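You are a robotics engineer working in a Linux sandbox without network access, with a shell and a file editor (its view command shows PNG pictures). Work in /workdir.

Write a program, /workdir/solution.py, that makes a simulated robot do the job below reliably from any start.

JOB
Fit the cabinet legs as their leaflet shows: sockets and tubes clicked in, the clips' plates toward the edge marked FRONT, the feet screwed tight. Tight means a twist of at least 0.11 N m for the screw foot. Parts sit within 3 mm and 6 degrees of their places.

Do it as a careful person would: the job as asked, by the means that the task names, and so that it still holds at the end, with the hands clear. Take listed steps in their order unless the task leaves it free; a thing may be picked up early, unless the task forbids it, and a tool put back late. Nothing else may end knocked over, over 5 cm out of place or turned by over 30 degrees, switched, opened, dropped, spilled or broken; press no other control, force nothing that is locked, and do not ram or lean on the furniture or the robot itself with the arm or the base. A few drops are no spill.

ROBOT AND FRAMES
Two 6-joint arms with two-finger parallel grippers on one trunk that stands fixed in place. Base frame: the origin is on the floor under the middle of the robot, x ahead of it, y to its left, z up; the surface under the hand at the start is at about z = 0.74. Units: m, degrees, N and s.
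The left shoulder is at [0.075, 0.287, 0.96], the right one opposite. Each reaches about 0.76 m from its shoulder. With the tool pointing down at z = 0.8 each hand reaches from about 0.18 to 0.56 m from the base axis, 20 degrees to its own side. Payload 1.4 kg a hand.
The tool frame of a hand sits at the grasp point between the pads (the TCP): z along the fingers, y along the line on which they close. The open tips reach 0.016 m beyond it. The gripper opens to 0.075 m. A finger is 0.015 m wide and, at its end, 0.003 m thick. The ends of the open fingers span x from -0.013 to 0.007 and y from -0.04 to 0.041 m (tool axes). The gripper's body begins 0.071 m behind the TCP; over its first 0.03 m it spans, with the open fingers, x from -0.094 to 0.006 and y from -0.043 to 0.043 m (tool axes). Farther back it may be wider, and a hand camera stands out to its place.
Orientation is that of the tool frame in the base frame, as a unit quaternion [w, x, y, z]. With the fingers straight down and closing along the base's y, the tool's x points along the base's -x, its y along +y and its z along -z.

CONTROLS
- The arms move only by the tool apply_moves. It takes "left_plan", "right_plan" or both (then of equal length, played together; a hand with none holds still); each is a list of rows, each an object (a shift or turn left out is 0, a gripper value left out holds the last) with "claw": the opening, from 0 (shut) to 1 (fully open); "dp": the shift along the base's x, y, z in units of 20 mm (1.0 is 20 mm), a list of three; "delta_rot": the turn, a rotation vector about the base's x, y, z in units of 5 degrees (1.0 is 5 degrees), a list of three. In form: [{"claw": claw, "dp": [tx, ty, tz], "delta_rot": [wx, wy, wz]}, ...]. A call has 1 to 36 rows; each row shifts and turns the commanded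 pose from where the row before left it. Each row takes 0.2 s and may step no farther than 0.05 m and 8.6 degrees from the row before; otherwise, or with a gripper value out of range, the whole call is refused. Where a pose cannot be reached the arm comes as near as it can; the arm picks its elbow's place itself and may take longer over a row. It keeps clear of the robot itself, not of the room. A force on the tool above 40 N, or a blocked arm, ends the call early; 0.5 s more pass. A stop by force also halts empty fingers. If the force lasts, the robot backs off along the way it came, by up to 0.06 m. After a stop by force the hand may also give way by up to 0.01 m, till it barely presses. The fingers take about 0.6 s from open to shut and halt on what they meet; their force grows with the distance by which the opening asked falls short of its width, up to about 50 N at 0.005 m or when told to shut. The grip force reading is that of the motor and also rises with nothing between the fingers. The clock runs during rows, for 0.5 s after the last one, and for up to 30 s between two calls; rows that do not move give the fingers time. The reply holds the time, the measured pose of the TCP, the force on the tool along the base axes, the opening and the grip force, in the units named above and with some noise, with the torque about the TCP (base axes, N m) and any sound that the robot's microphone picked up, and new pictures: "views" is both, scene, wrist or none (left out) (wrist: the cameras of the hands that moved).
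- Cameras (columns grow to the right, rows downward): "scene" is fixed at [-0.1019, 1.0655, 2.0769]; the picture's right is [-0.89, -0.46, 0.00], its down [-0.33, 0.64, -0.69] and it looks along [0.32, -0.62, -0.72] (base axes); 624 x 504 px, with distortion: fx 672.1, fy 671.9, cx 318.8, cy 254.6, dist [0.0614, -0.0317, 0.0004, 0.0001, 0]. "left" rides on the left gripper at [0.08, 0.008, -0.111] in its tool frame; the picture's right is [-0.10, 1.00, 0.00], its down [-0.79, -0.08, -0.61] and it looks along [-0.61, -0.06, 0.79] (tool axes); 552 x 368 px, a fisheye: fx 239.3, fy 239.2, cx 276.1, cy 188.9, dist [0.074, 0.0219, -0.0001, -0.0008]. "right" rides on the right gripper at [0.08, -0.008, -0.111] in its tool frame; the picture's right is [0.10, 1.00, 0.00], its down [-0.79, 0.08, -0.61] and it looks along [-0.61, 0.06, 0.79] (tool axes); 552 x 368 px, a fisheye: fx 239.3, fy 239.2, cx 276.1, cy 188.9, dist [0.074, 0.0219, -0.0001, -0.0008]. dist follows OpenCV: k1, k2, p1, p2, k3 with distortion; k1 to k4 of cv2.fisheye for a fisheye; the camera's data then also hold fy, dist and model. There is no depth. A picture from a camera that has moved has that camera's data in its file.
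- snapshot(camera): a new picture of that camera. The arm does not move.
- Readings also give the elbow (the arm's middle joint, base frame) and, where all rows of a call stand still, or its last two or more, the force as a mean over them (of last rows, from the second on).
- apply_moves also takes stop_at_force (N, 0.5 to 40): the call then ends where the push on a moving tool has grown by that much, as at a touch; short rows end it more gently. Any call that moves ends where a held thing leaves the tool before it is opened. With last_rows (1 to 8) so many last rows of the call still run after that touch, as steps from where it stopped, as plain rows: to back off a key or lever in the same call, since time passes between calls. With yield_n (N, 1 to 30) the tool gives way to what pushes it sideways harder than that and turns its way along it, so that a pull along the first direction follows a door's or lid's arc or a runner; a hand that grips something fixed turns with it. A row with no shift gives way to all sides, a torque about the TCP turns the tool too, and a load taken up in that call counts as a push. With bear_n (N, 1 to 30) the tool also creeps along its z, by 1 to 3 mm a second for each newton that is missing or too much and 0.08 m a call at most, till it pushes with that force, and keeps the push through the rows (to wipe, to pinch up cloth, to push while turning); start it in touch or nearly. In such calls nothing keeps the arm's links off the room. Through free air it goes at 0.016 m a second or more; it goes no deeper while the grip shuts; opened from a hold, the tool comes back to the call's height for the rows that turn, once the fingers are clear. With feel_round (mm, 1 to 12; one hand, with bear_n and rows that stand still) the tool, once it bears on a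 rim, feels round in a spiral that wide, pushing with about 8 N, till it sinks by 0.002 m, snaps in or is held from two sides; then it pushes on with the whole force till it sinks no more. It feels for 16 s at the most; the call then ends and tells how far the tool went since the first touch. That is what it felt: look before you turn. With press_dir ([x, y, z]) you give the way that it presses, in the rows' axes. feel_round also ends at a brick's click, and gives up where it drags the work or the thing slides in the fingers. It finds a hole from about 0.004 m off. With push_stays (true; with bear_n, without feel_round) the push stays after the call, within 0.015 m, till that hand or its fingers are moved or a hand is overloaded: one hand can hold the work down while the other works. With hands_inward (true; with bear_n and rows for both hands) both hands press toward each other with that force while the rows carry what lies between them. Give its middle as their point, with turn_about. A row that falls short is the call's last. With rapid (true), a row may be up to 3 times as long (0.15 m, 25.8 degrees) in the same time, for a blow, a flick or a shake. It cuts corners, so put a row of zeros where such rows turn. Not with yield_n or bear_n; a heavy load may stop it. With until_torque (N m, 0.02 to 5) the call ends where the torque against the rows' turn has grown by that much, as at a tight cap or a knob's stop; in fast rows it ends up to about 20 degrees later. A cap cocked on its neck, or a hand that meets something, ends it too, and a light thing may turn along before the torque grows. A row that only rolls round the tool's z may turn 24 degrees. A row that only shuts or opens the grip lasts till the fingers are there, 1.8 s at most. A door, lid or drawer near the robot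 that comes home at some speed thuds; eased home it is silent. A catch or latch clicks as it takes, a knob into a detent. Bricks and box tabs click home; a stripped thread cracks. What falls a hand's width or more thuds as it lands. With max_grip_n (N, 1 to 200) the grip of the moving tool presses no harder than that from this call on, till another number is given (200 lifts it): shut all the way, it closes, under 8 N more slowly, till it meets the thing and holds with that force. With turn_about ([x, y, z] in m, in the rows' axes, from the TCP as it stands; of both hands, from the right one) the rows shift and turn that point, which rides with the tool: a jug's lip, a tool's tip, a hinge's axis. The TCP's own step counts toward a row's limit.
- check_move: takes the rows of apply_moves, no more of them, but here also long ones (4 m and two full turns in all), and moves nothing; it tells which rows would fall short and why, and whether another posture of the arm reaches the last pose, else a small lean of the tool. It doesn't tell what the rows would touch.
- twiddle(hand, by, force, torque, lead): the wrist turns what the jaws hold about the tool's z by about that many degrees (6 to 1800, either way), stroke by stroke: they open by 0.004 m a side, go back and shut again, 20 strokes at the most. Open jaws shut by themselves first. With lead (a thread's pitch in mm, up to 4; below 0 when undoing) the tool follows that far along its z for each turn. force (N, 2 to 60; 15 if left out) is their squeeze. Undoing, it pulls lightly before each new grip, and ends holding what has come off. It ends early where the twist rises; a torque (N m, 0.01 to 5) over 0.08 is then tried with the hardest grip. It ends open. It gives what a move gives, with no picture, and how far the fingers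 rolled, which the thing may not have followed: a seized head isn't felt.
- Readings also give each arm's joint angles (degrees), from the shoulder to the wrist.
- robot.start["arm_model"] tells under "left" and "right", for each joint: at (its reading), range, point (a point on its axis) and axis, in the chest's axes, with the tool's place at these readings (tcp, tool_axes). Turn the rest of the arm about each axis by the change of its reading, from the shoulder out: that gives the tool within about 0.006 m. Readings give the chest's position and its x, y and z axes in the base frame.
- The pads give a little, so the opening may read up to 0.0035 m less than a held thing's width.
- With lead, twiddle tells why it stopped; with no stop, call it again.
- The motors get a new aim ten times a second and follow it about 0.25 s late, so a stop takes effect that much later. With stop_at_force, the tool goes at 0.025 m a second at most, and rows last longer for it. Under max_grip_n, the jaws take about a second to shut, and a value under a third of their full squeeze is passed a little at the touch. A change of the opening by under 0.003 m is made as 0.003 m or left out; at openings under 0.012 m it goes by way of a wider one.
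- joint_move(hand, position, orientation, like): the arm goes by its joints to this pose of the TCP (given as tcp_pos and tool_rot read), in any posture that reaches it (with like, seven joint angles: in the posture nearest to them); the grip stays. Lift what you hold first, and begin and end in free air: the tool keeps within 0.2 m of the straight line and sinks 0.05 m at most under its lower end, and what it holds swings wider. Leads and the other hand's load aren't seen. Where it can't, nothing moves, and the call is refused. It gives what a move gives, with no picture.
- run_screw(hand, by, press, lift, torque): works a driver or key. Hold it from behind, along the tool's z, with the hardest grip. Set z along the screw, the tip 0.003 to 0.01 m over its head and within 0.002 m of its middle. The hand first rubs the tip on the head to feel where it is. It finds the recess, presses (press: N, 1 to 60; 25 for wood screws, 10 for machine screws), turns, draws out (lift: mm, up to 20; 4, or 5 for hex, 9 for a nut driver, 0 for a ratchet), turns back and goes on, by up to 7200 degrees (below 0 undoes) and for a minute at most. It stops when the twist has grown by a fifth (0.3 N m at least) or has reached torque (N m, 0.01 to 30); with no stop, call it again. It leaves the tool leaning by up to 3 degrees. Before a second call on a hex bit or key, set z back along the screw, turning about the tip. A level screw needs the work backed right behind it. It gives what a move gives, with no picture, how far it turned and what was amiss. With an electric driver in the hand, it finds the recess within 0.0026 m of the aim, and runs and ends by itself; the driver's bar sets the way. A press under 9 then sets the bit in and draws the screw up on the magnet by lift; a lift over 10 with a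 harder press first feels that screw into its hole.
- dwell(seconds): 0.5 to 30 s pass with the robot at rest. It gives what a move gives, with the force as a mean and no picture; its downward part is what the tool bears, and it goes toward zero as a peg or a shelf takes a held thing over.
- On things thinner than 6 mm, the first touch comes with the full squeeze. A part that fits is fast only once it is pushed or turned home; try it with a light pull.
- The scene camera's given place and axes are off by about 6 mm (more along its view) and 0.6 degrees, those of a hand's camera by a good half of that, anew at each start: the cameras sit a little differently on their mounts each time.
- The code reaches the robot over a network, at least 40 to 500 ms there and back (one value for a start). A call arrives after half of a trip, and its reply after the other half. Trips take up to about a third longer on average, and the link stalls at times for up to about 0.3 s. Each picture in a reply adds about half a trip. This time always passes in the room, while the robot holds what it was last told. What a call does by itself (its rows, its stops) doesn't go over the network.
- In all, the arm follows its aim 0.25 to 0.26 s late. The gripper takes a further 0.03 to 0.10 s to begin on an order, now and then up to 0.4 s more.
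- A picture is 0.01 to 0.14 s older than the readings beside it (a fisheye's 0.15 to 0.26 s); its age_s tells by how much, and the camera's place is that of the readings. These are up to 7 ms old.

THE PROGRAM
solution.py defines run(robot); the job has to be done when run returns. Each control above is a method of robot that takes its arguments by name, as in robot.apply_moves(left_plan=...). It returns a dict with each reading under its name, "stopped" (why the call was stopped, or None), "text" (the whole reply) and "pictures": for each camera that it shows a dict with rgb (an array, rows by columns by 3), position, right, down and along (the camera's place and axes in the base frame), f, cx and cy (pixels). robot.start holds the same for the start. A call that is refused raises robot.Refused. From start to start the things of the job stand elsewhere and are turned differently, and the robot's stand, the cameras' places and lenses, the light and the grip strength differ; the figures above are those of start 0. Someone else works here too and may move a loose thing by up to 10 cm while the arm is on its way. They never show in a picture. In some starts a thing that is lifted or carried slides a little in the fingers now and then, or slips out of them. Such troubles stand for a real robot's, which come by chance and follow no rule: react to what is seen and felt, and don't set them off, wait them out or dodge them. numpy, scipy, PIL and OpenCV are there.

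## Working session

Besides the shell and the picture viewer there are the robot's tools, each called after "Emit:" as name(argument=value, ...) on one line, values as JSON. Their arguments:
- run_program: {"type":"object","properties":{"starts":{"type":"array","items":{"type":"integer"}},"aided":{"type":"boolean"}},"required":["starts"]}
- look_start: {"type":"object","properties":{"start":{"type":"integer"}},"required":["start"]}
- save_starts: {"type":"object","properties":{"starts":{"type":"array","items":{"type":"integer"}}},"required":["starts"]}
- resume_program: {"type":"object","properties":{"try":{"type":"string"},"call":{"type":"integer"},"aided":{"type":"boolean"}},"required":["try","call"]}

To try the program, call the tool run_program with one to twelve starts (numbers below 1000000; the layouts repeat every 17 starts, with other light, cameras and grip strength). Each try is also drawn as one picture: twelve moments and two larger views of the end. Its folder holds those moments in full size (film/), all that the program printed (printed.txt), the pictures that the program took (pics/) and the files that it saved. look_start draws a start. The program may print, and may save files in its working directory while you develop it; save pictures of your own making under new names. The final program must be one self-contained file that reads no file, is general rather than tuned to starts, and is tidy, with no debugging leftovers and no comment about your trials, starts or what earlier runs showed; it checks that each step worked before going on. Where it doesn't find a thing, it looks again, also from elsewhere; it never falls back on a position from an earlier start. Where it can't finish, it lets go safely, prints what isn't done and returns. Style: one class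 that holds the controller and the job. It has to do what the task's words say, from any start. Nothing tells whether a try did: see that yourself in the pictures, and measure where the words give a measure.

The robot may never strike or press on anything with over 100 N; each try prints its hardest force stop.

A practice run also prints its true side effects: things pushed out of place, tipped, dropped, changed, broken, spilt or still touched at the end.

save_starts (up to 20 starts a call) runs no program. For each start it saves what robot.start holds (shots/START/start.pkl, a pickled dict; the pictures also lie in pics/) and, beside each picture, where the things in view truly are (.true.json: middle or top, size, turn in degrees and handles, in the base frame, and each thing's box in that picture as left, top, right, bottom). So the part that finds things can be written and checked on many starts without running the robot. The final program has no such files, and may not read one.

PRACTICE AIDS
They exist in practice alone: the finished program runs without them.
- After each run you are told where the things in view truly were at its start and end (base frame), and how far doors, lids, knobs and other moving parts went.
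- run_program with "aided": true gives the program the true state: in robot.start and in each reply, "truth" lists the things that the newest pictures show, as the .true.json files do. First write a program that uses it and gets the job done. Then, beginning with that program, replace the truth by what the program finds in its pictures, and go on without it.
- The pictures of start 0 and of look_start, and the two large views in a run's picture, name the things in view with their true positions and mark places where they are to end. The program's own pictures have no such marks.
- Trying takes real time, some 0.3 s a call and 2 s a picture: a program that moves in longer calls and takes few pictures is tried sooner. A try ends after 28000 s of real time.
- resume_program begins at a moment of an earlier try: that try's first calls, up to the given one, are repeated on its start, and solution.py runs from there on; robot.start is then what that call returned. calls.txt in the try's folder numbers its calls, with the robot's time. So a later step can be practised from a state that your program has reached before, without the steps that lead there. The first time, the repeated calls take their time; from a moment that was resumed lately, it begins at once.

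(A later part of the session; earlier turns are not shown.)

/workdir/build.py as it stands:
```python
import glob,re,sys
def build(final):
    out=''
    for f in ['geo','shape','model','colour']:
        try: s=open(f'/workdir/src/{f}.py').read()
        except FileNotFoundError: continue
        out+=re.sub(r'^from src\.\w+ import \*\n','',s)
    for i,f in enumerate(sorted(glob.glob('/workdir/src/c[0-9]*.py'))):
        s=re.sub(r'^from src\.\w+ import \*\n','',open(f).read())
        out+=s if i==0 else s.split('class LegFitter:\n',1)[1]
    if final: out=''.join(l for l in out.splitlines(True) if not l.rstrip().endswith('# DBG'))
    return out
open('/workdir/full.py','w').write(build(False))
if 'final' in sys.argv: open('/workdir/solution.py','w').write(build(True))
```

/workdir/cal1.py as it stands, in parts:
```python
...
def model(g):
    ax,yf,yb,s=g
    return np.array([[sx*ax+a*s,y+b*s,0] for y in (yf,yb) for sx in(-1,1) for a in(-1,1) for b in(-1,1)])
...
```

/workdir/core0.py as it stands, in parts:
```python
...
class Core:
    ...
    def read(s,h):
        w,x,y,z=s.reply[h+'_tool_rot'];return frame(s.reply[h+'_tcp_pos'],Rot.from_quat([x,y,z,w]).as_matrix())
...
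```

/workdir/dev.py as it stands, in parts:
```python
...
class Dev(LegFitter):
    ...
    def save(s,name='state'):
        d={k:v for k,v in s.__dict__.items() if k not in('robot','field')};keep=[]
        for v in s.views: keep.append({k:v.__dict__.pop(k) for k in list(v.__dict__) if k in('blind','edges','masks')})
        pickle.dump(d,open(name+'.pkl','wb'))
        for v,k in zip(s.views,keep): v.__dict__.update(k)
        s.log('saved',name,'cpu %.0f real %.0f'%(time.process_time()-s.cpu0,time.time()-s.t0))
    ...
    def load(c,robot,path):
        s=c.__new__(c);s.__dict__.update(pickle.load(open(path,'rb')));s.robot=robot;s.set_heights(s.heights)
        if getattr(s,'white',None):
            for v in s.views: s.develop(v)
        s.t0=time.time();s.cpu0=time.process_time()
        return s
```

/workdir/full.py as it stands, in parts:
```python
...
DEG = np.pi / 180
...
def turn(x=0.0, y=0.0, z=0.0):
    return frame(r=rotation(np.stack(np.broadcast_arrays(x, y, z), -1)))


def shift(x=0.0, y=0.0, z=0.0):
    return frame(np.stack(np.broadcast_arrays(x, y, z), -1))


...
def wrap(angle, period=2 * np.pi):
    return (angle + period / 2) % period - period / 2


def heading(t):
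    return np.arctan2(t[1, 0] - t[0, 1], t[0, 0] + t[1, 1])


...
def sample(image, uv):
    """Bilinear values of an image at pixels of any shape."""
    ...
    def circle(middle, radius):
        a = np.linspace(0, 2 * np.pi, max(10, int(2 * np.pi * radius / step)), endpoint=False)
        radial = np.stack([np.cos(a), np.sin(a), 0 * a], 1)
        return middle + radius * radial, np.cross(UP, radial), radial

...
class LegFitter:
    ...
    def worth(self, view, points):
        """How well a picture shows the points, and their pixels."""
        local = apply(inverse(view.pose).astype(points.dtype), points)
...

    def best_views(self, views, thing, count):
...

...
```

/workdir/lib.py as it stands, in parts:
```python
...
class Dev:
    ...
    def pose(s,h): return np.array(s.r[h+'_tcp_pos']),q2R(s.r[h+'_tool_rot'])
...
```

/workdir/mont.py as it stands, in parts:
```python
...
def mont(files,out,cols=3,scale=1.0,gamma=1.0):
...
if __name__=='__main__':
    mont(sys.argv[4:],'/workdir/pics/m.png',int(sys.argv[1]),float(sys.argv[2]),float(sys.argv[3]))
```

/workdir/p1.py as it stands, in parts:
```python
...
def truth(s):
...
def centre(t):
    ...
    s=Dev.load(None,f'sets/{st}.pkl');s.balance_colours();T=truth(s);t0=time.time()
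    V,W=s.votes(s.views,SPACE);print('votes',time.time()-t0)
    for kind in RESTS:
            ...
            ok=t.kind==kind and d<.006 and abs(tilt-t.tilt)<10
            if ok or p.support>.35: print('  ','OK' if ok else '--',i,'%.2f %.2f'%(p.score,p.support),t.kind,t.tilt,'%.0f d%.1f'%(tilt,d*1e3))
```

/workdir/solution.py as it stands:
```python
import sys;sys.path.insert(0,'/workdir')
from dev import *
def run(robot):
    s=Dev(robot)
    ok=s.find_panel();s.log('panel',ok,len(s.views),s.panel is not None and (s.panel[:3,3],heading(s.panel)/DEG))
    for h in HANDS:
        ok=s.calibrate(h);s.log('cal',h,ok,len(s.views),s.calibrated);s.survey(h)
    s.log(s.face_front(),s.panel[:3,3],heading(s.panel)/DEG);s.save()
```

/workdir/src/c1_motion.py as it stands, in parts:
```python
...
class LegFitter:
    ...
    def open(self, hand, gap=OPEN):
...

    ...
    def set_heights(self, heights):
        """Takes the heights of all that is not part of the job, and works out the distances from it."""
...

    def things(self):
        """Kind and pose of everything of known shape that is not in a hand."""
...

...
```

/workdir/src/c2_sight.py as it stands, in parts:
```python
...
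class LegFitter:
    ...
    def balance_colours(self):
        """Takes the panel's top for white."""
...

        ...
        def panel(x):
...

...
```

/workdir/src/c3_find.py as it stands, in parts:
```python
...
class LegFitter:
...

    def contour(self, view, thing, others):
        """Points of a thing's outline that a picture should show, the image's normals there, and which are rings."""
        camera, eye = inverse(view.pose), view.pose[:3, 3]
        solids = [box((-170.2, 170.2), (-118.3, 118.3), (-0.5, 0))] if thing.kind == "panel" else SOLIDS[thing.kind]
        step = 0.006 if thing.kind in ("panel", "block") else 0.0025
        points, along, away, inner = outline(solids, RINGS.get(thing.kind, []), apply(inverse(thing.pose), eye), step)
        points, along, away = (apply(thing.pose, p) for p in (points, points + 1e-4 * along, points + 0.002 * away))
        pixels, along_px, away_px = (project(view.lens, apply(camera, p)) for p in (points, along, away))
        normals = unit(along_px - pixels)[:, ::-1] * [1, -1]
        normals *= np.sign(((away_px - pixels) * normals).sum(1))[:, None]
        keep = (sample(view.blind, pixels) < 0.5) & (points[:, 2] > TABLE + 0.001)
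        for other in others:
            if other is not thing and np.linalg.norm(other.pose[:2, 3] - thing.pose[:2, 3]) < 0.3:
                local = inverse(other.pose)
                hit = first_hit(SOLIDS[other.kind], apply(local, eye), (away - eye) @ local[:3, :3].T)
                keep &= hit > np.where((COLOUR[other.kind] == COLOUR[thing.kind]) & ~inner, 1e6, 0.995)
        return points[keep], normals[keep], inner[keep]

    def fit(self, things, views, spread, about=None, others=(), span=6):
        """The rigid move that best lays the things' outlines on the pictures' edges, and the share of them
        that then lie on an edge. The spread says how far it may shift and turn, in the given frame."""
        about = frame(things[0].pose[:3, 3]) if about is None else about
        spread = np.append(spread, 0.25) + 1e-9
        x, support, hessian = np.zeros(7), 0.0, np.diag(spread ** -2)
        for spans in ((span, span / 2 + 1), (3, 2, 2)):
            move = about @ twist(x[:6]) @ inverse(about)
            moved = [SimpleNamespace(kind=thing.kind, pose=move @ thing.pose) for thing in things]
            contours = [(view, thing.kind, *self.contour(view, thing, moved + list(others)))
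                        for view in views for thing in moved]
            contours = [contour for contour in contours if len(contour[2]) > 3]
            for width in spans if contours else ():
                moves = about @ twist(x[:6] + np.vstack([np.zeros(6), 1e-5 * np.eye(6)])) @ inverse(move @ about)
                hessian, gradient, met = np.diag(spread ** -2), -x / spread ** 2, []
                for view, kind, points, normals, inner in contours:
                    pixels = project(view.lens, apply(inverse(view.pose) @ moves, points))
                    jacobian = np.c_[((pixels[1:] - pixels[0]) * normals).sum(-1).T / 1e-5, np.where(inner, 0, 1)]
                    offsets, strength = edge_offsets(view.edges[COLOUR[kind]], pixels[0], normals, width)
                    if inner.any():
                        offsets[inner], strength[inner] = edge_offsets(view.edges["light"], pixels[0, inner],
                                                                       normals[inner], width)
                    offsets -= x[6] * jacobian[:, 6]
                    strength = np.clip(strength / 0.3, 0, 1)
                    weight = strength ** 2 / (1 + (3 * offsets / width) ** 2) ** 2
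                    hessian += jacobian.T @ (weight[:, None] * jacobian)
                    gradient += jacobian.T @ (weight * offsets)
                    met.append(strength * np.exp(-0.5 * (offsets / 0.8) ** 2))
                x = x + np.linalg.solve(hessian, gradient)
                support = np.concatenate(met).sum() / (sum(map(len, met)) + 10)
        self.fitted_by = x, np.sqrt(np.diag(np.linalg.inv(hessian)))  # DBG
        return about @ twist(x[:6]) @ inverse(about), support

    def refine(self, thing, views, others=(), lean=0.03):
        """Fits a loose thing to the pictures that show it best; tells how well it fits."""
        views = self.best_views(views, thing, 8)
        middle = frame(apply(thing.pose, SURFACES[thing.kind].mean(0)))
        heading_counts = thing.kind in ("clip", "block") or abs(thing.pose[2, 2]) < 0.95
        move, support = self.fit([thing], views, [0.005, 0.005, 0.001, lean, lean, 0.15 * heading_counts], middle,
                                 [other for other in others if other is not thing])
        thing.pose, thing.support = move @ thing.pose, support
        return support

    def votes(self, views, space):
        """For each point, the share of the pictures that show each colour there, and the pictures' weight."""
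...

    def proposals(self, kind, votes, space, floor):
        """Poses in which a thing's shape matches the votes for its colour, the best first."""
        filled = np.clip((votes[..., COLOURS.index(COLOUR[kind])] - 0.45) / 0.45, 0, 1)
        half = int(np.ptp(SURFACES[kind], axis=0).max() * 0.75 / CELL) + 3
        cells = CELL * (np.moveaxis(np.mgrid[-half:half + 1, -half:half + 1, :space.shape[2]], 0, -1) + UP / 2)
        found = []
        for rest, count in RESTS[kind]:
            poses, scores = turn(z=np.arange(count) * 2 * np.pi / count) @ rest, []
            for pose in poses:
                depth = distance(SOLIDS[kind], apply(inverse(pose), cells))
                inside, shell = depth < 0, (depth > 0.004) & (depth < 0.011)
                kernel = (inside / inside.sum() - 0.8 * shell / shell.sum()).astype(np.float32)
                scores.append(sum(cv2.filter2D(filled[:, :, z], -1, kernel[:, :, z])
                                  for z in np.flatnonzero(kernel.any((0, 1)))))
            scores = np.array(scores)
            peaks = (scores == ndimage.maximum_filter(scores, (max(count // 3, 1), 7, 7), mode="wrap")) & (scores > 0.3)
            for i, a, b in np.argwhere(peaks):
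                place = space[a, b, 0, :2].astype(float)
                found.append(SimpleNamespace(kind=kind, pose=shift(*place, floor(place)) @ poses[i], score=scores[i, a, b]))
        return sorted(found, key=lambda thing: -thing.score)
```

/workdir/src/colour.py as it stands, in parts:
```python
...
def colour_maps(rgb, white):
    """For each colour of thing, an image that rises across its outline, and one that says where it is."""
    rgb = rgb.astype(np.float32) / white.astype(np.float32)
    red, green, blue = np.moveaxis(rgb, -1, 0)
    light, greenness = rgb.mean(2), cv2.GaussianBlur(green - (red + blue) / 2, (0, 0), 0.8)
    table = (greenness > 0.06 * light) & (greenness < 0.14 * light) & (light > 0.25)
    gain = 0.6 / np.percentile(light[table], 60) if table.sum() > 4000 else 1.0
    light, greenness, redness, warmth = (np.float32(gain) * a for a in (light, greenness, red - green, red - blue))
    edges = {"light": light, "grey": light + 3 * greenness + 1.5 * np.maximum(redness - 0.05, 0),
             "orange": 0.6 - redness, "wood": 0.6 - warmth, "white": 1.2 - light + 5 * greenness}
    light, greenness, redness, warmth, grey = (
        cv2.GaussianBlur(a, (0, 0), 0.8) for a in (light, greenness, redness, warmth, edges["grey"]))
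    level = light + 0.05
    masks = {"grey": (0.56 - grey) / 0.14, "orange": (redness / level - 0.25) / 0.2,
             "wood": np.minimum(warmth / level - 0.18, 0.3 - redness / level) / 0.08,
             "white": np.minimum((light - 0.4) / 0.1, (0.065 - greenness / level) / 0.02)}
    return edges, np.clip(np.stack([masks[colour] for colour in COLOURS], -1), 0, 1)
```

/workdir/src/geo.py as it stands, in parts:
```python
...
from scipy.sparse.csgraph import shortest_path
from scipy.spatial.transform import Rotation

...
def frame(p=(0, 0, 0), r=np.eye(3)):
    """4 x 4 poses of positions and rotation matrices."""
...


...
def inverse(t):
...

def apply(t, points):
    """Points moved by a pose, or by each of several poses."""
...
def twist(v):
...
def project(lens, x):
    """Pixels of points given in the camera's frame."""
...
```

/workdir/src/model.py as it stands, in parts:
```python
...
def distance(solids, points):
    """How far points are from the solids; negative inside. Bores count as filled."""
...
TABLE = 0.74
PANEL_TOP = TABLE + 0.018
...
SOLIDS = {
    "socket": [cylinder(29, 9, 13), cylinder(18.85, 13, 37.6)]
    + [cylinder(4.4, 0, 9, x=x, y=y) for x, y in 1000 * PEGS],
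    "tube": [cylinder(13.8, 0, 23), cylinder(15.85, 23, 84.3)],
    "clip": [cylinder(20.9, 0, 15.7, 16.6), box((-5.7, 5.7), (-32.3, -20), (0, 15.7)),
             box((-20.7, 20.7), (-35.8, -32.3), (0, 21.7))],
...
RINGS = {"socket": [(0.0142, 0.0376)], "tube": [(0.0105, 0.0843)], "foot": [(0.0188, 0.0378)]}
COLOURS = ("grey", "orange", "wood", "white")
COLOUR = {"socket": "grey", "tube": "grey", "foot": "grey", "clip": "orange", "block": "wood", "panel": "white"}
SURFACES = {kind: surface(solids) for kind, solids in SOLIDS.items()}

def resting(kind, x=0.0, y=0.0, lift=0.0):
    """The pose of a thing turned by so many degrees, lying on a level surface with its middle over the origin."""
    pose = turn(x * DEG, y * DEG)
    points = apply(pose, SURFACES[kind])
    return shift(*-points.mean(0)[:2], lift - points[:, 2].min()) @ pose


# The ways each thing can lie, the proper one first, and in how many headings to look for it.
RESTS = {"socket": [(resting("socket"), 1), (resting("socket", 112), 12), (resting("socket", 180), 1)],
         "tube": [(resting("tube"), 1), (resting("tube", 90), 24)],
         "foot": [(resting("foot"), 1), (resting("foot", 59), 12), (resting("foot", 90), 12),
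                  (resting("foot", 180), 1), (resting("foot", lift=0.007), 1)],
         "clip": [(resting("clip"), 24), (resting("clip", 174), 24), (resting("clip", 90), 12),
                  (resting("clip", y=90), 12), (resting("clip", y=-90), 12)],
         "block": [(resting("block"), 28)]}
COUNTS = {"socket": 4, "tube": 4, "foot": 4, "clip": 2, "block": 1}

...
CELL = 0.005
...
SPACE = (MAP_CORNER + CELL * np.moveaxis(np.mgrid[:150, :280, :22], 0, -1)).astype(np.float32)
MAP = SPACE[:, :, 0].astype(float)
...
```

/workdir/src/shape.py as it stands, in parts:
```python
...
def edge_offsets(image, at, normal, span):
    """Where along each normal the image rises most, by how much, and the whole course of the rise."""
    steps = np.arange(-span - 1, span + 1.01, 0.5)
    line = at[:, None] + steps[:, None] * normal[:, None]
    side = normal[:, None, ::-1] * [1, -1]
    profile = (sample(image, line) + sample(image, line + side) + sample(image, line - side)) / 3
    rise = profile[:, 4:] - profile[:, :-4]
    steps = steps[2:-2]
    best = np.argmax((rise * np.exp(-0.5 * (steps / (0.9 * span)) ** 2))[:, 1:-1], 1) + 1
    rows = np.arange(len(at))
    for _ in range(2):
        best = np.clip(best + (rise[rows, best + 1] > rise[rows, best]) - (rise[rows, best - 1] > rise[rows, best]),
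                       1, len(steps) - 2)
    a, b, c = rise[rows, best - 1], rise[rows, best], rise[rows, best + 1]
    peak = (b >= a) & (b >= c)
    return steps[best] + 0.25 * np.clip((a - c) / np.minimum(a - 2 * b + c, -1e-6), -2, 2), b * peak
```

```bash
cd /workdir && python3 - <<'E'
p='/workdir/src/model.py';s=open(p).read()
s=s.replace('COLOURS = ("grey", "orange", "wood", "white")','COLOURS = ("grey", "orange", "wood", "white", "green")')
open(p,'w').write(s)
p='/workdir/src/colour.py';s=open(p).read()
s=s.replace('''(0.065 - greenness / level) / 0.02)}''','''(0.065 - greenness / level) / 0.02),
             "green": np.minimum((light - 0.15) / 0.1, (greenness / level - 0.045) / 0.02)}''')
open(p,'w').write(s)
p='/workdir/src/shape.py';s=open(p).read()
s=s.replace('''    """Where along each normal the image rises most, by how much, and the whole course of the rise."""''','''    """Where along each normal the image rises most, and by what share of its level there."""''')
s=s.replace('''    return steps[best] + 0.25 * np.clip((a - c) / np.minimum(a - 2 * b + c, -1e-6), -2, 2), b * peak''','''    return (steps[best] + 0.25 * np.clip((a - c) / np.minimum(a - 2 * b + c, -1e-6), -2, 2),
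            b * peak / (np.abs(profile[rows, best + 2]) + 0.1))''')
open(p,'w').write(s)
p='/workdir/src/c3_find.py';s=open(p).read()
a=s.index('    def fit(');b=s.index('    def refine(')
s=s[:a]+'''    def fit(self, things, views, spread, about=None, others=(), span=6):
        """The rigid move that best lays the things' outlines on the pictures' edges, and the share of them
        that then lie on an edge. The spread says how far it may shift and turn, in the given frame.
        Besides, all edges may lie a little in or out, and each of several pictures a little aside."""
        about = frame(things[0].pose[:3, 3]) if about is None else about
        spread = np.concatenate([spread, [0.25], np.full(2 * len(views), 0.8 * (len(views) > 1))]) + 1e-9
        x, support, hessian = np.zeros(len(spread)), 0.0, np.diag(spread ** -2)
        for spans in ((span, span / 2 + 1), (3, 2, 2)):
            move = about @ twist(x[:6]) @ inverse(about)
            moved = [SimpleNamespace(kind=thing.kind, pose=move @ thing.pose) for thing in things]
            contours = [(i, COLOUR[thing.kind], *self.contour(view, thing, moved + list(others)))
                        for i, view in enumerate(views) for thing in moved]
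            contours = [contour for contour in contours if len(contour[2]) > 3]
            for width in spans if contours else ():
                moves = about @ twist(x[:6] + np.vstack([np.zeros(6), 1e-5 * np.eye(6)])) @ inverse(move @ about)
                hessian, gradient, met = np.diag(spread ** -2), -x / spread ** 2, []
                for i, colour, points, normals, inner in contours:
                    view, jacobian = views[i], np.zeros((len(points), len(x)))
                    pixels = project(view.lens, apply(inverse(view.pose) @ moves, points))
                    jacobian[:, :6] = ((pixels[1:] - pixels[0]) * normals).sum(-1).T / 1e-5
                    jacobian[:, 6], jacobian[:, 7 + 2 * i:9 + 2 * i] = ~inner, normals
                    pixels = pixels[0] + (jacobian[:, 6:] @ x[6:])[:, None] * normals
                    offsets, strength = edge_offsets(view.edges[colour], pixels, normals, width)
                    if inner.any():
                        offsets[inner], strength[inner] = edge_offsets(view.edges["light"], pixels[inner],
                                                                       normals[inner], width)
                    strength = np.clip(strength / 0.25, 0, 1)
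                    weight = strength ** 2 / (1 + (3 * offsets / width) ** 2) ** 2
                    hessian += jacobian.T @ (weight[:, None] * jacobian)
                    gradient += jacobian.T @ (weight * offsets)
                    met.append(strength * np.exp(-0.5 * (offsets / 0.7) ** 2))
                x = x + np.linalg.solve(hessian, gradient)
                support = np.concatenate(met).sum() / (sum(map(len, met)) + 10)
        self.fitted_by = x[:7], np.sqrt(np.diag(np.linalg.inv(hessian)))[:7]  # DBG
        return about @ twist(x[:6]) @ inverse(about), support

'''+s[b:]
s=s.replace('''        filled = np.clip((votes[..., COLOURS.index(COLOUR[kind])] - 0.45) / 0.45, 0, 1)''','''        filled = np.clip((votes[..., COLOURS.index(COLOUR[kind])] - 0.45) / 0.45, 0, 1)
        filled *= self.on_table(space[:, :, :1]) > -0.005''')
s=s.replace('''    def proposals(''','''    def map_table(self, votes, weight):
        """Works out the table's outline from where its colour shows at its height."""
        green = ndimage.binary_opening((votes[:, :, 0, -1] > 0.6) & (weight[:, :, 0] > 0.5), iterations=2)
        self.table = ConvexHull(MAP[green][:, :2]).equations

    def on_table(self, points):
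        """How far inside the table's outline points lie."""
        return -(points[..., :2] @ self.table[:, :2].T + self.table[:, 2]).max(-1)

    def proposals(''')
open(p,'w').write(s)
p='/workdir/src/geo.py';s=open(p).read()
s=s.replace("from scipy.spatial.transform","from scipy.spatial import ConvexHull\nfrom scipy.spatial.transform")
open(p,'w').write(s)
p='/workdir/p1.py';s=open(p).read()
s=s.replace("print('votes',time.time()-t0)","s.map_table(V,W)").replace("p.support>.35","p.support>.4")
open(p,'w').write(s)
E
python3 build.py; python3 p1.py 40 44
```

```text
socket 207 0.6 1.8
   OK 1 0.72 0.59 socket 0 0 d3.8
   OK 7 0.70 0.64 socket 0 1 d2.3
   OK 10 0.70 0.71 socket 0 0 d2.9
   OK 22 0.68 0.63 socket 0 1 d1.0
tube 116 0.8 1.1
   OK 0 0.68 0.77 tube 90 90 d3.2
   OK 1 0.68 0.51 tube 90 92 d3.0
   OK 2 0.62 0.77 tube 0 0 d1.7
   OK 7 0.55 0.72 tube 0 0 d3.6
   OK 8 0.55 0.77 tube 0 0 d2.3
foot 378 1.0 1.3
   OK 0 0.72 0.59 foot 59 59 d1.0
   OK 4 0.66 0.77 foot 0 1 d0.6
clip 24 2.7 0.9
   OK 0 0.59 0.88 clip 0 0 d2.3
   OK 1 0.55 0.88 clip 0 0 d4.1
   -- 6 0.48 0.53 clip 0 0 d12.5
   -- 7 0.48 0.44 clip 0 177 d3.7
   -- 13 0.45 0.45 clip 0 177 d4.5
block 4 0.8 0.1
   OK 0 0.60 0.67 block 0 0 d0.9
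   OK 1 0.60 0.68 block 0 0 d1.0
   OK 2 0.59 0.65 block 0 0 d0.7
   OK 3 0.59 0.67 block 0 0 d0.7
socket 113 0.6 1.7
   OK 2 0.71 0.66 socket 0 1 d2.4
   OK 3 0.71 0.57 socket 0 1 d2.8
   OK 9 0.69 0.46 socket 0 3 d4.1
   OK 26 0.64 0.62 socket 0 1 d1.8
tube 63 0.7 1.2
   OK 0 0.76 0.80 tube 0 0 d2.1
   OK 1 0.72 0.77 tube 0 0 d2.3
   OK 2 0.68 0.81 tube 0 0 d1.2
   OK 3 0.67 0.76 tube 0 0 d2.5
foot 212 0.9 1.3
   OK 1 0.65 0.70 foot 0 1 d1.8
   OK 2 0.65 0.72 foot 0 2 d1.1
   OK 5 0.64 0.73 foot 0 1 d1.7
   -- 15 0.61 0.46 socket 0 179 d6.6
   -- 21 0.60 0.40 socket 0 179 d4.3
   -- 22 0.60 0.54 foot 0 1 d8.3
clip 25 2.7 0.9
   OK 0 0.63 0.88 clip 0 1 d2.4
   OK 1 0.63 0.84 clip 0 0 d1.6
   -- 5 0.52 0.40 clip 0 174 d3.4
block 4 0.7 0.1
   OK 0 0.68 0.81 block 0 0 d1.5
   OK 1 0.66 0.80 block 0 0 d1.4
   OK 2 0.65 0.82 block 0 0 d1.6
   OK 3 0.65 0.83 block 0 0 d1.6
```

```bash
cd /workdir && python3 - <<'E'
p='/workdir/src/c3_find.py';s=open(p).read()
s=s.replace('''        points, along, away = (apply(thing.pose, p) for''','''        keep = points[:, 2] > 0.0089 if thing.kind == "socket" and not pegs else np.full(len(points), True)
        keep &= points[:, 2] < 0.0089 if pegs else True
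        points, along, away = (apply(thing.pose, p) for''')
s=s.replace("keep = (sample(view.blind, pixels) < 0.5) & (points[:, 2] > TABLE + 0.001)","keep &= sample(view.blind, pixels) < 0.5")
s=s.replace("def contour(self, view, thing, others):","def contour(self, view, thing, others, pegs=False):")
s=s.replace("(scores > 0.3)","(scores > 0.45)")
s+='''
    def floor(self, place):
        """The height of what a thing would stand on at a place."""
        on_panel = distance(SOLIDS["panel"], apply(inverse(self.panel), [*place[:2], PANEL_TOP - 0.005])) < 0
        return PANEL_TOP if on_panel else TABLE

    def overlap(self, a, b):
        """Whether two things would lie in each other."""
        if np.linalg.norm(a.pose[:3, 3] - b.pose[:3, 3]) > 0.25:
            return False
        if {a.kind, b.kind} == {"foot", "block"}:
            foot, block = (a, b) if a.kind == "foot" else (b, a)
            return distance(SOLIDS["block"], apply(inverse(block.pose) @ foot.pose, [0, 0, 0.031])) < 0
        return any(distance(SOLIDS[p.kind], apply(inverse(p.pose) @ q.pose, CORES[q.kind])).min() < -0.003
                   for p, q in ((a, b), (b, a)))

    def missing(self, kind):
        present = self.things() + [load for load in self.held.values() if load]
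        return COUNTS[kind] - sum(thing.kind == kind for thing in present)

    def find_things(self, views, space, votes):
        """Adds the missing things that the pictures show in a part of the space to the loose ones."""
        known, found = self.things(), []
        for kind in filter(self.missing, RESTS):
            proposals = [thing for thing in self.proposals(kind, votes, space)
                         if not any(self.overlap(thing, other) for other in known[1:])]
            found += [thing for thing in proposals[:120] if self.refine(thing, views, known) > 0.25]
            known += sorted((thing for thing in found if thing.kind == "block" == kind), key=lambda t: t.support)[-1:]
        for least in (0.55, 0.4):
            found.sort(key=lambda thing: -thing.support)
            for thing in found:
                if (thing.support > least and self.missing(thing.kind)
                        and not any(self.overlap(thing, other) for other in self.things())):
                    self.loose.append(thing)
            found = [thing for thing in found if self.missing(thing.kind)
                     and not any(self.overlap(thing, other) for other in self.things())]
            for thing in found + [thing for thing in self.loose if not any(thing is other for other in known[:-1])]:
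                self.refine(thing, views, self.things(), lean=0.06)
'''
s=s.replace("def proposals(self, kind, votes, space, floor):","def proposals(self, kind, votes, space):")
s=s.replace('''        found = []
        for rest, count''','''        over = distance(SOLIDS["panel"], apply(inverse(self.panel), space[:, :, 1])) < 0
        filled[over] = np.pad(filled[over][:, 3:-1] * 0.4 + filled[over][:, 4:] * 0.6, ((0, 0), (0, 4)))
        found = []
        for rest, count''')
s=s.replace("shift(*place, floor(place))","shift(*place, PANEL_TOP if over[a, b] else TABLE)")
a=s.index("    def floor(");b=s.index("    def overlap(");s=s[:a]+s[b:]
open(p,'w').write(s)
p='/workdir/src/model.py';s=open(p).read()
s=s.replace('''

def resting(''','''CORES = {kind: np.vstack([points, (points + points.mean(0)) / 2]) for kind, points in SURFACES.items()}


def resting(''')
s=s.replace('''RESTS = {"socket"''','''RESTS = {"block": [(resting("block"), 25)],
         "socket"''').replace(''',
         "block": [(resting("block"), 28)]}''','}')
open(p,'w').write(s)
E
python3 build.py; cat > p2.py <<'E'
from p1 import *
for st in sys.argv[1:]:
    s=Dev.load(None,f'sets/{st}.pkl');s.balance_colours();T=truth(s);t0=time.time()
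    V,W=s.votes(s.views,SPACE);s.map_table(V,W);s.find_things(s.views,SPACE,V)
    out=[]
    for p in s.loose:
        t=min(T,key=lambda t:np.linalg.norm(t.c-centre(p)));d=np.linalg.norm(t.c-centre(p));tilt=np.arccos(p.pose[2,2])/DEG
        ok=t.kind==p.kind and d<.007 and abs(tilt-t.tilt)<8
        if ok and t.tilt>30: ok=abs(wrap((heading(p.pose@turn(-tilt*DEG))/DEG-t.yaw)*DEG))<9 
        out.append(p.kind[0]+'%02.0f'%(p.support*100)+('' if ok else '(BAD %s %.0f/%.0f d%.0f)'%(t.kind,tilt,t.tilt,d*1e3)))
    print(st,len(s.loose),len(T),'%.0fs'%(time.time()-t0),*out);s.robot=None
    s.log=lambda *a:None;del s.log;s.save(f'sets/f{st}')
E
(python3 p2.py 34 35 36 37 38 39 & python3 p2.py 40 41 43 44 45 49; wait) | grep -v saved
```

```text
40 15 15 17s t82 t83 t83 f75 c75 c75 t77 f74 s72 f71 s70 s66 f62 b67 s68
41 15 15 17s t86 c79 t83 f77 t84 f76 c73 s73 f72 s70 s74 f69 b67 t72 s71
43 15 15 17s t90 t85 t87 c81 t86 f78 f77 c76 b75 s77 f78 f71 s77 s62 s72
44 15 15 17s t85 t81 t86 t82 c75 f82 b72 f72 c69 f71 s69 f64 s60 s61 s57
45 15 15 17s t85 c83 c82 s80 f82 t81 f77 s76 t75 f74 f74 t77 s77 b69 s60
49 15 15 18s f82 t80 c80 t85 f77 c76 f74 s69 s69 t77 f66 s77 b65 t80 s77
34 15 15 17s t88 t86 t88 c78 f78 c77 b74 t80 s75 f72 f74 s70 f72 s70 s71
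35 15 15 17s f86 t87 t82 c75 b77 c77 f75 f74 t76 t75 f70 s69 s65 s74 s69
36 15 15 19s t89 t85 t87 f78 c77 s76 b72 t76 c71 f73 f71 s76 s69 s76 f55
37 15 15 16s t84 f87 f79 t84 t82 c76 t81 s78 f75 f75 s74 c73 s73 s72 b62
38 15 15 18s t79 t78 f73 t80 b68 t77 f68 c66 f65 s66 s66 f64 s63 c61 s67
39 15 15 17s c82 t82 b76 f76 f76 t81 c72 f76 s70 f67 t76 s76 t68 s70 s71
```

```bash
cd /workdir && cat >> dev.py <<'E'
    def overlay(s,v,things,half=50,k=3,others=(),pegs=False):
        P=[project(v.lens,apply(inverse(v.pose),s.contour(v,t,list(things)+list(others),pg)[0])) for t in things for pg in((False,True) if pegs and t.kind=='socket' else (False,))]
        uv=np.vstack(P);c=project(v.lens,apply(inverse(v.pose)@things[0].pose,SURFACES[things[0].kind].mean(0))).round()
        im=cv2.getRectSubPix(v.rgb,(2*half+1,2*half+1),(float(c[0]),float(c[1])));im=(255*(im/255.)**.6).astype(np.uint8)
        im=cv2.resize(im,None,fx=k,fy=k,interpolation=cv2.INTER_CUBIC)[...,::-1].copy()
        for x,y in (uv-c+half+.5)*k-.5: cv2.circle(im,(int(round(x)),int(round(y))),1,(0,255,255),-1)
        return im
E
cat > p3.py <<'E'
from p1 import *
from mont import mont
ims=[]
for st in (35,36,37,38,39,40,41,45,49,34,43,44):
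    s=Dev.load(None,f'sets/f{st}.pkl');T=truth(s);out=[]
    for p in s.loose:
        t=min(T,key=lambda t:np.linalg.norm(t.c-centre(p)))
        if t.tilt>3: ims.append(s.overlay(s.best_views(s.views,p,1)[0],[p],others=s.things(),k=2))
        if p.kind=='clip': out.append('c%.0f'%(wrap(heading(p.pose)-t.yaw*DEG)/DEG))
        if p.kind=='socket':
            yaws=np.arange(0,90,5)*DEG;sc=[];vs=s.best_views(s.views,p,20)
            for y in yaws:
                q=SimpleNamespace(kind='socket',pose=p.pose@turn(z=y-heading(p.pose)));tot=0;n=0
                for v in vs:
                    P,N,_=s.contour(v,q,[o for o in s.things() if o is not p],True)
                    if len(P):
                        o,w=edge_offsets(v.edges['grey'],project(v.lens,apply(inverse(v.pose),P)),N,2);tot+=(np.clip(w/.25,0,1)*np.exp(-.5*(o/1.)**2)).sum();n+=len(P)
                sc.append(tot/(n+5))
            sc=np.array(sc);z=(sc*np.exp(4j*yaws)).mean()*2
            out.append('%3.0f/%3.0f(%.2f %.2f)'%(wrap(np.angle(z)/4-t.yaw*DEG,np.pi/2)/DEG,wrap(yaws[sc.argmax()]-t.yaw*DEG,np.pi/2)/DEG,sc.max(),sc.min()))
    print(st,*out)
mont(ims,'pics/m.png',8,1,1)
E
python3 p3.py
```

```text
35 c-0 c0  -6/  1(0.57 0.24)   8/ -2(0.57 0.17)   3/ -0(0.65 0.25)   2/  2(0.70 0.26)
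36 c-0 -12/ -3(0.50 0.18) c-0   3/ -3(0.58 0.23)   0/ -3(0.62 0.25)  10/ -1(0.50 0.22)
37 c-0  -4/  0(0.68 0.33)   3/ -1(0.55 0.28) c-1  -4/ -3(0.64 0.26)   7/ -1(0.53 0.30)
38 c0  -5/  4(0.46 0.29)  -0/ -2(0.37 0.23)  -4/ -1(0.58 0.26) c0   8/  1(0.47 0.20)
39 c-1 c-1   2/  4(0.62 0.28)   7/  3(0.64 0.14)  -8/  3(0.51 0.20)  -0/  0(0.74 0.23)
40 c-0 c-0  -7/ -1(0.53 0.24)   3/  2(0.54 0.22)  -5/ -0(0.49 0.18)  -3/ -2(0.54 0.26)
41 c1 c0   6/  5(0.61 0.20)   1/ -2(0.48 0.29)  -4/  1(0.78 0.23)  -5/ -1(0.67 0.28)
45 c-0 c0  -6/ -3(0.62 0.24)   3/ -1(0.69 0.24)  -0/ -1(0.78 0.29)   0/  1(0.67 0.24)
49 c1 c0  14/  6(0.37 0.23)  14/ -7(0.40 0.32)  -9/ -3(0.65 0.25)  -5/ -0(0.64 0.32)
34 c-0 c-0  -6/ -0(0.64 0.22)   2/  2(0.56 0.26)   5/  1(0.68 0.22)  -2/  1(0.57 0.26)
43 c1 c0   4/  3(0.58 0.28)   0/ -0(0.61 0.22)   9/  6(0.66 0.27)  -4/ -1(0.67 0.26)
44 c-0 c0   4/  4(0.56 0.30)   4/ -1(0.48 0.22)  -9/ -1(0.53 0.24)  13/  7(0.41 0.17)
```

View /workdir/pics/m.png

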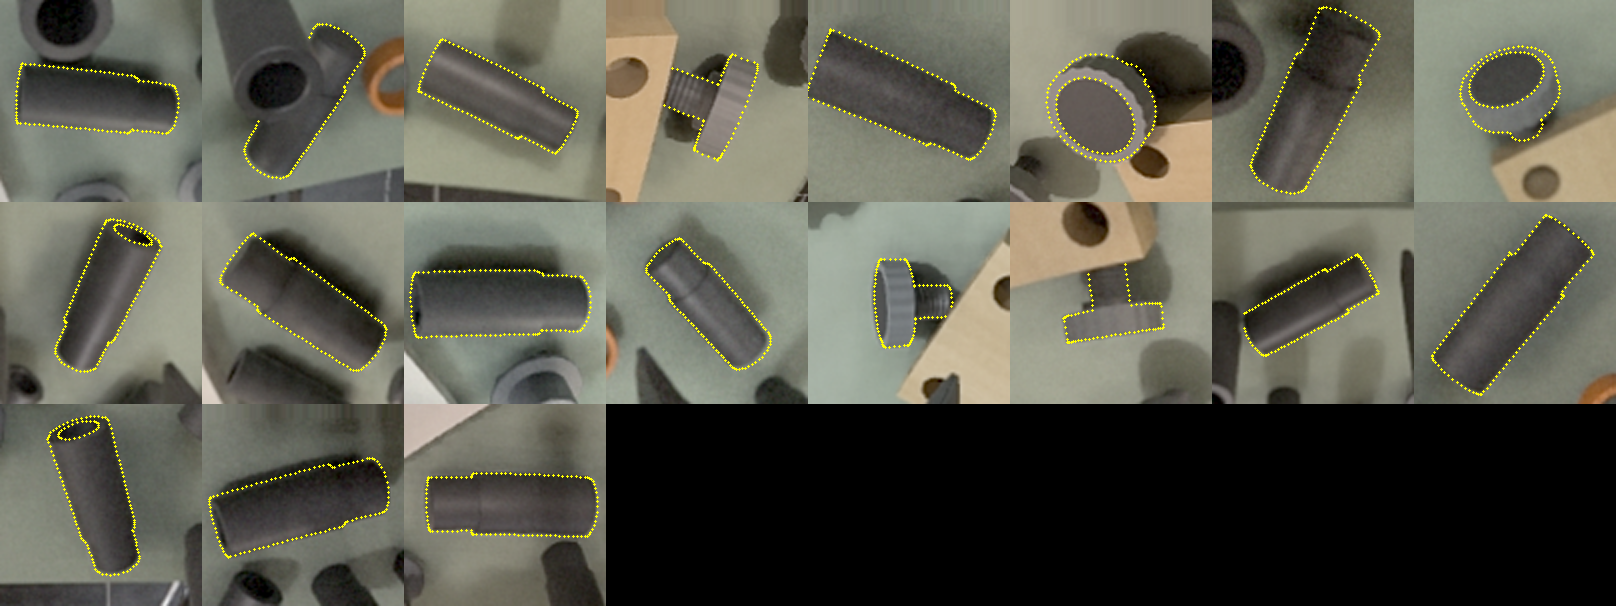

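```bash
cd /workdir && cat > p4.py <<'E'
from p1 import *
from mont import mont
ims=[]
for st in (34,40,43,45):
    s=Dev.load(None,f'sets/f{st}.pkl');V,W=s.votes(s.views,SPACE)
    top=np.zeros(MAP.shape[:2]+(3,));ws=0
    for v in s.views:
        w,u=s.worth(v,MAP);top+=w[...,None]**2*sample(v.rgb,u);ws=ws+w**2
    top=(top/(ws[...,None]+1e-3)*1.3).clip(0,255).astype(np.uint8)[...,::-1]
    occ=(V[...,3]>.55)&(V[...,4]<.2)&(W>.8)
    H=(occ*np.arange(1,23)).max(2)
    hm=cv2.applyColorMap((H*11).astype(np.uint8),cv2.COLORMAP_JET);hm[W[:,:,0]<.8]//=2;hm[np.abs(s.on_table(MAP))<.003]=255
    ims+=[np.ascontiguousarray(top[::-1,::-1]),np.ascontiguousarray(hm[::-1,::-1])]
mont(ims,'pics/m.png',2,2.2,1)
E
python3 p4.py
```

```text
(no output)
```

View /workdir/pics/m.png

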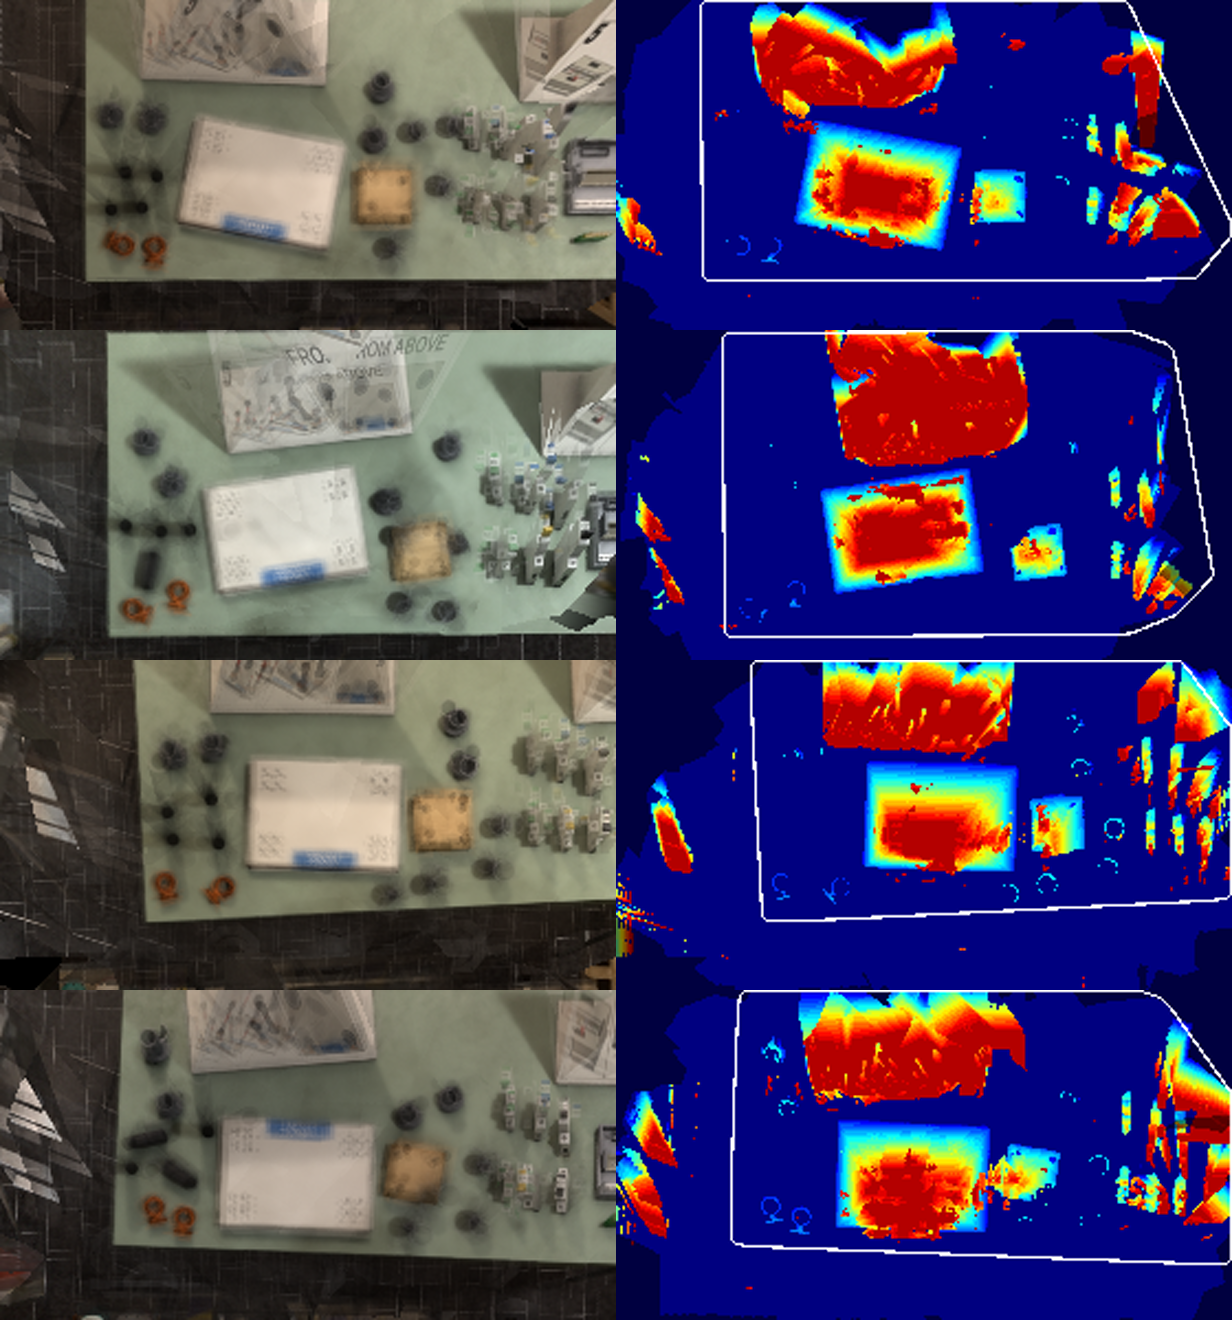

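```bash
cd /workdir && python3 - <<'E'
p='/workdir/src/c3_find.py';s=open(p).read()
a=s.index("    def find_things(")
s=s[:a]+'''    def find_things(self, views, space, votes):
        """Adds the missing things that the pictures show in a part of the space to the loose ones."""
        def fits_in(thing):
            return self.missing(thing.kind) and not any(self.overlap(thing, other) for other in self.things())

        old = len(self.loose)
        for kinds in (["block"], ORDER):
            found = [thing for kind in filter(self.missing, kinds)
                     for thing in list(filter(fits_in, self.proposals(kind, votes, space)))[:120]]
            for least in (0.55, 0.4):
                found = [thing for thing in found if fits_in(thing) and self.refine(thing, views, self.things()) > 0.25]
                for thing in sorted(found, key=lambda thing: -thing.support):
                    if thing.support > least and fits_in(thing):
                        self.loose.append(thing)
        for thing in self.loose[old:]:
            self.refine(thing, views, self.things(), lean=0.06)
            if thing.kind == "socket":
                self.find_pegs(thing, self.best_views(views, thing, 20), self.things(), np.arange(0, 90, 3) * DEG)

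    def find_pegs(self, socket, views, others, turns):
        """Turns a socket about its axis to where the pictures show its pegs; tells how plainly they do."""
        start, scores = socket.pose, []
        for angle in turns:
            socket.pose, met = start @ turn(z=angle), [np.zeros(5)]
            for view in views:
                points, normals, _ = self.contour(view, socket, others, pegs=True)
                if len(points):
                    offsets, strength = edge_offsets(view.edges["grey"], self.worth(view, points)[1], normals, 2)
                    met.append(np.clip(strength / 0.25, 0, 1) * np.exp(-0.5 * offsets ** 2))
            scores.append(np.concatenate(met).mean())
        scores = ndimage.gaussian_filter1d(scores, 1.0, mode="wrap")
        socket.pose = start @ turn(z=turns[scores.argmax()])
        return scores.max()

    def map_heights(self, votes, weight):
        """Maps the pale things that are not part of the job, and all that the pictures have not shown to be free."""
        white, green = votes[..., COLOURS.index("white")], votes[..., COLOURS.index("green")]
        known = np.any([distance(SOLIDS[thing.kind], apply(inverse(thing.pose), SPACE[:, :, :10:3])).min(2) < 0.012
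                        for thing in self.things()], axis=0)
        unknown = ~known & (self.on_table(MAP) > 0.01)
        tops = (((white > 0.55) & (green < 0.2) & (weight > 0.8))[:, :, :13] * np.arange(1, 14)).max(2) * unknown
        labels, _ = ndimage.label(ndimage.binary_closing(tops > 0, iterations=2))
        large = (labels > 0) & (np.bincount(labels.ravel())[labels] > 14)
        heights = TABLE + large * (CELL * ndimage.maximum_filter(tops, 7) + 0.018)
        hidden = ((green[:, :, 0] < 0.3) & unknown) | (weight[:, :, 0] < 0.2)
        hidden = ndimage.binary_opening(np.pad(hidden, 8, "edge"), np.ones((13, 13)))[8:-8, 8:-8]
        heights[hidden] = np.where(MAP[hidden][:, 0] > self.panel[0, 3] + 0.12, 1.05, 0.83)
        self.set_heights(heights)
'''
open(p,'w').write(s)
p='/workdir/src/model.py';s=open(p).read()
s=s.replace('COUNTS = {','ORDER = ("socket", "tube", "clip", "foot")\nCOUNTS = {')
open(p,'w').write(s)
p='/workdir/p2.py';s=open(p).read()
s=s.replace("s.find_things(s.views,SPACE,V)","s.find_things(s.views,SPACE,V);s.map_heights(V,W)")
open(p,'w').write(s)
E
python3 build.py; (python3 p2.py 34 35 36 37 38 39 & python3 p2.py 40 41 43 44 45 49; wait) | grep -v saved; cat > p4.py <<'E'
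from p1 import *
from mont import mont
ims=[]
for st in (34,35,36,37,38,39,40,41,43,44,45,49):
    s=Dev.load(None,f'sets/f{st}.pkl')
    hm=cv2.applyColorMap(np.clip((s.heights-TABLE)*2200,0,255).astype(np.uint8),cv2.COLORMAP_JET);hm[np.abs(s.on_table(MAP))<.003]=255
    for t in s.things(): hm[distance(SOLIDS[t.kind],apply(inverse(t.pose),SPACE[:,:,::2])).min(2)<0]=(200,200,200) if t.kind in('panel','block') else (0,0,0)
    ims+=[np.ascontiguousarray(hm[::-1,::-1])]
mont(ims,'pics/m.png',4,1.5,1)
E
python3 p4.py
```

```text
40 15 15 22s b67 t83 t83 t83 f75 c74 c75 t77 f74 s72 f71 s68 s66 f62 s67
41 15 15 21s b67 t86 c79 t83 f77 t84 f76 c73 s73 f72 s70 s74 f68 t72 s71
43 15 15 21s b76 t90 t85 t87 c81 t86 f78 f77 c76 s77 f78 f71 s77 s62 s72
44 15 15 22s b72 t86 t81 t86 t82 c76 f81 f72 c69 f70 s68 f64 s60 s61 s58
45 15 15 21s b69 t85 c83 c82 s80 f82 t81 f77 s76 t75 f74 f74 t77 s77 s60
49 15 15 22s b65 f82 t80 c80 t84 f77 c76 f70 s69 s69 t77 f65 s77 t80 s77
34 15 15 21s b74 t88 t85 t88 c78 f78 c77 t80 s75 f72 f74 s70 f72 s70 s71
35 15 15 24s b77 f85 t87 t82 c75 c77 f75 f74 t76 t75 f70 s69 s65 s74 s70
36 15 15 24s b72 t89 t85 t87 f78 c77 s76 t76 c71 f73 f71 s76 s69 s76 f55
37 15 15 21s b62 t84 f87 f79 t84 t82 c76 t81 s78 f75 f75 s74 c73 s73 s72
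38 15 15 23s b68 t79 t78 f74 t80 t77 f69 c66 f65 s66 s66 f64 s63 c61 s67
39 15 15 22s b76 c82 t82 f76 f76 t81 c72 f76 s70 f67 t76 s76 t68 s71 s70
```

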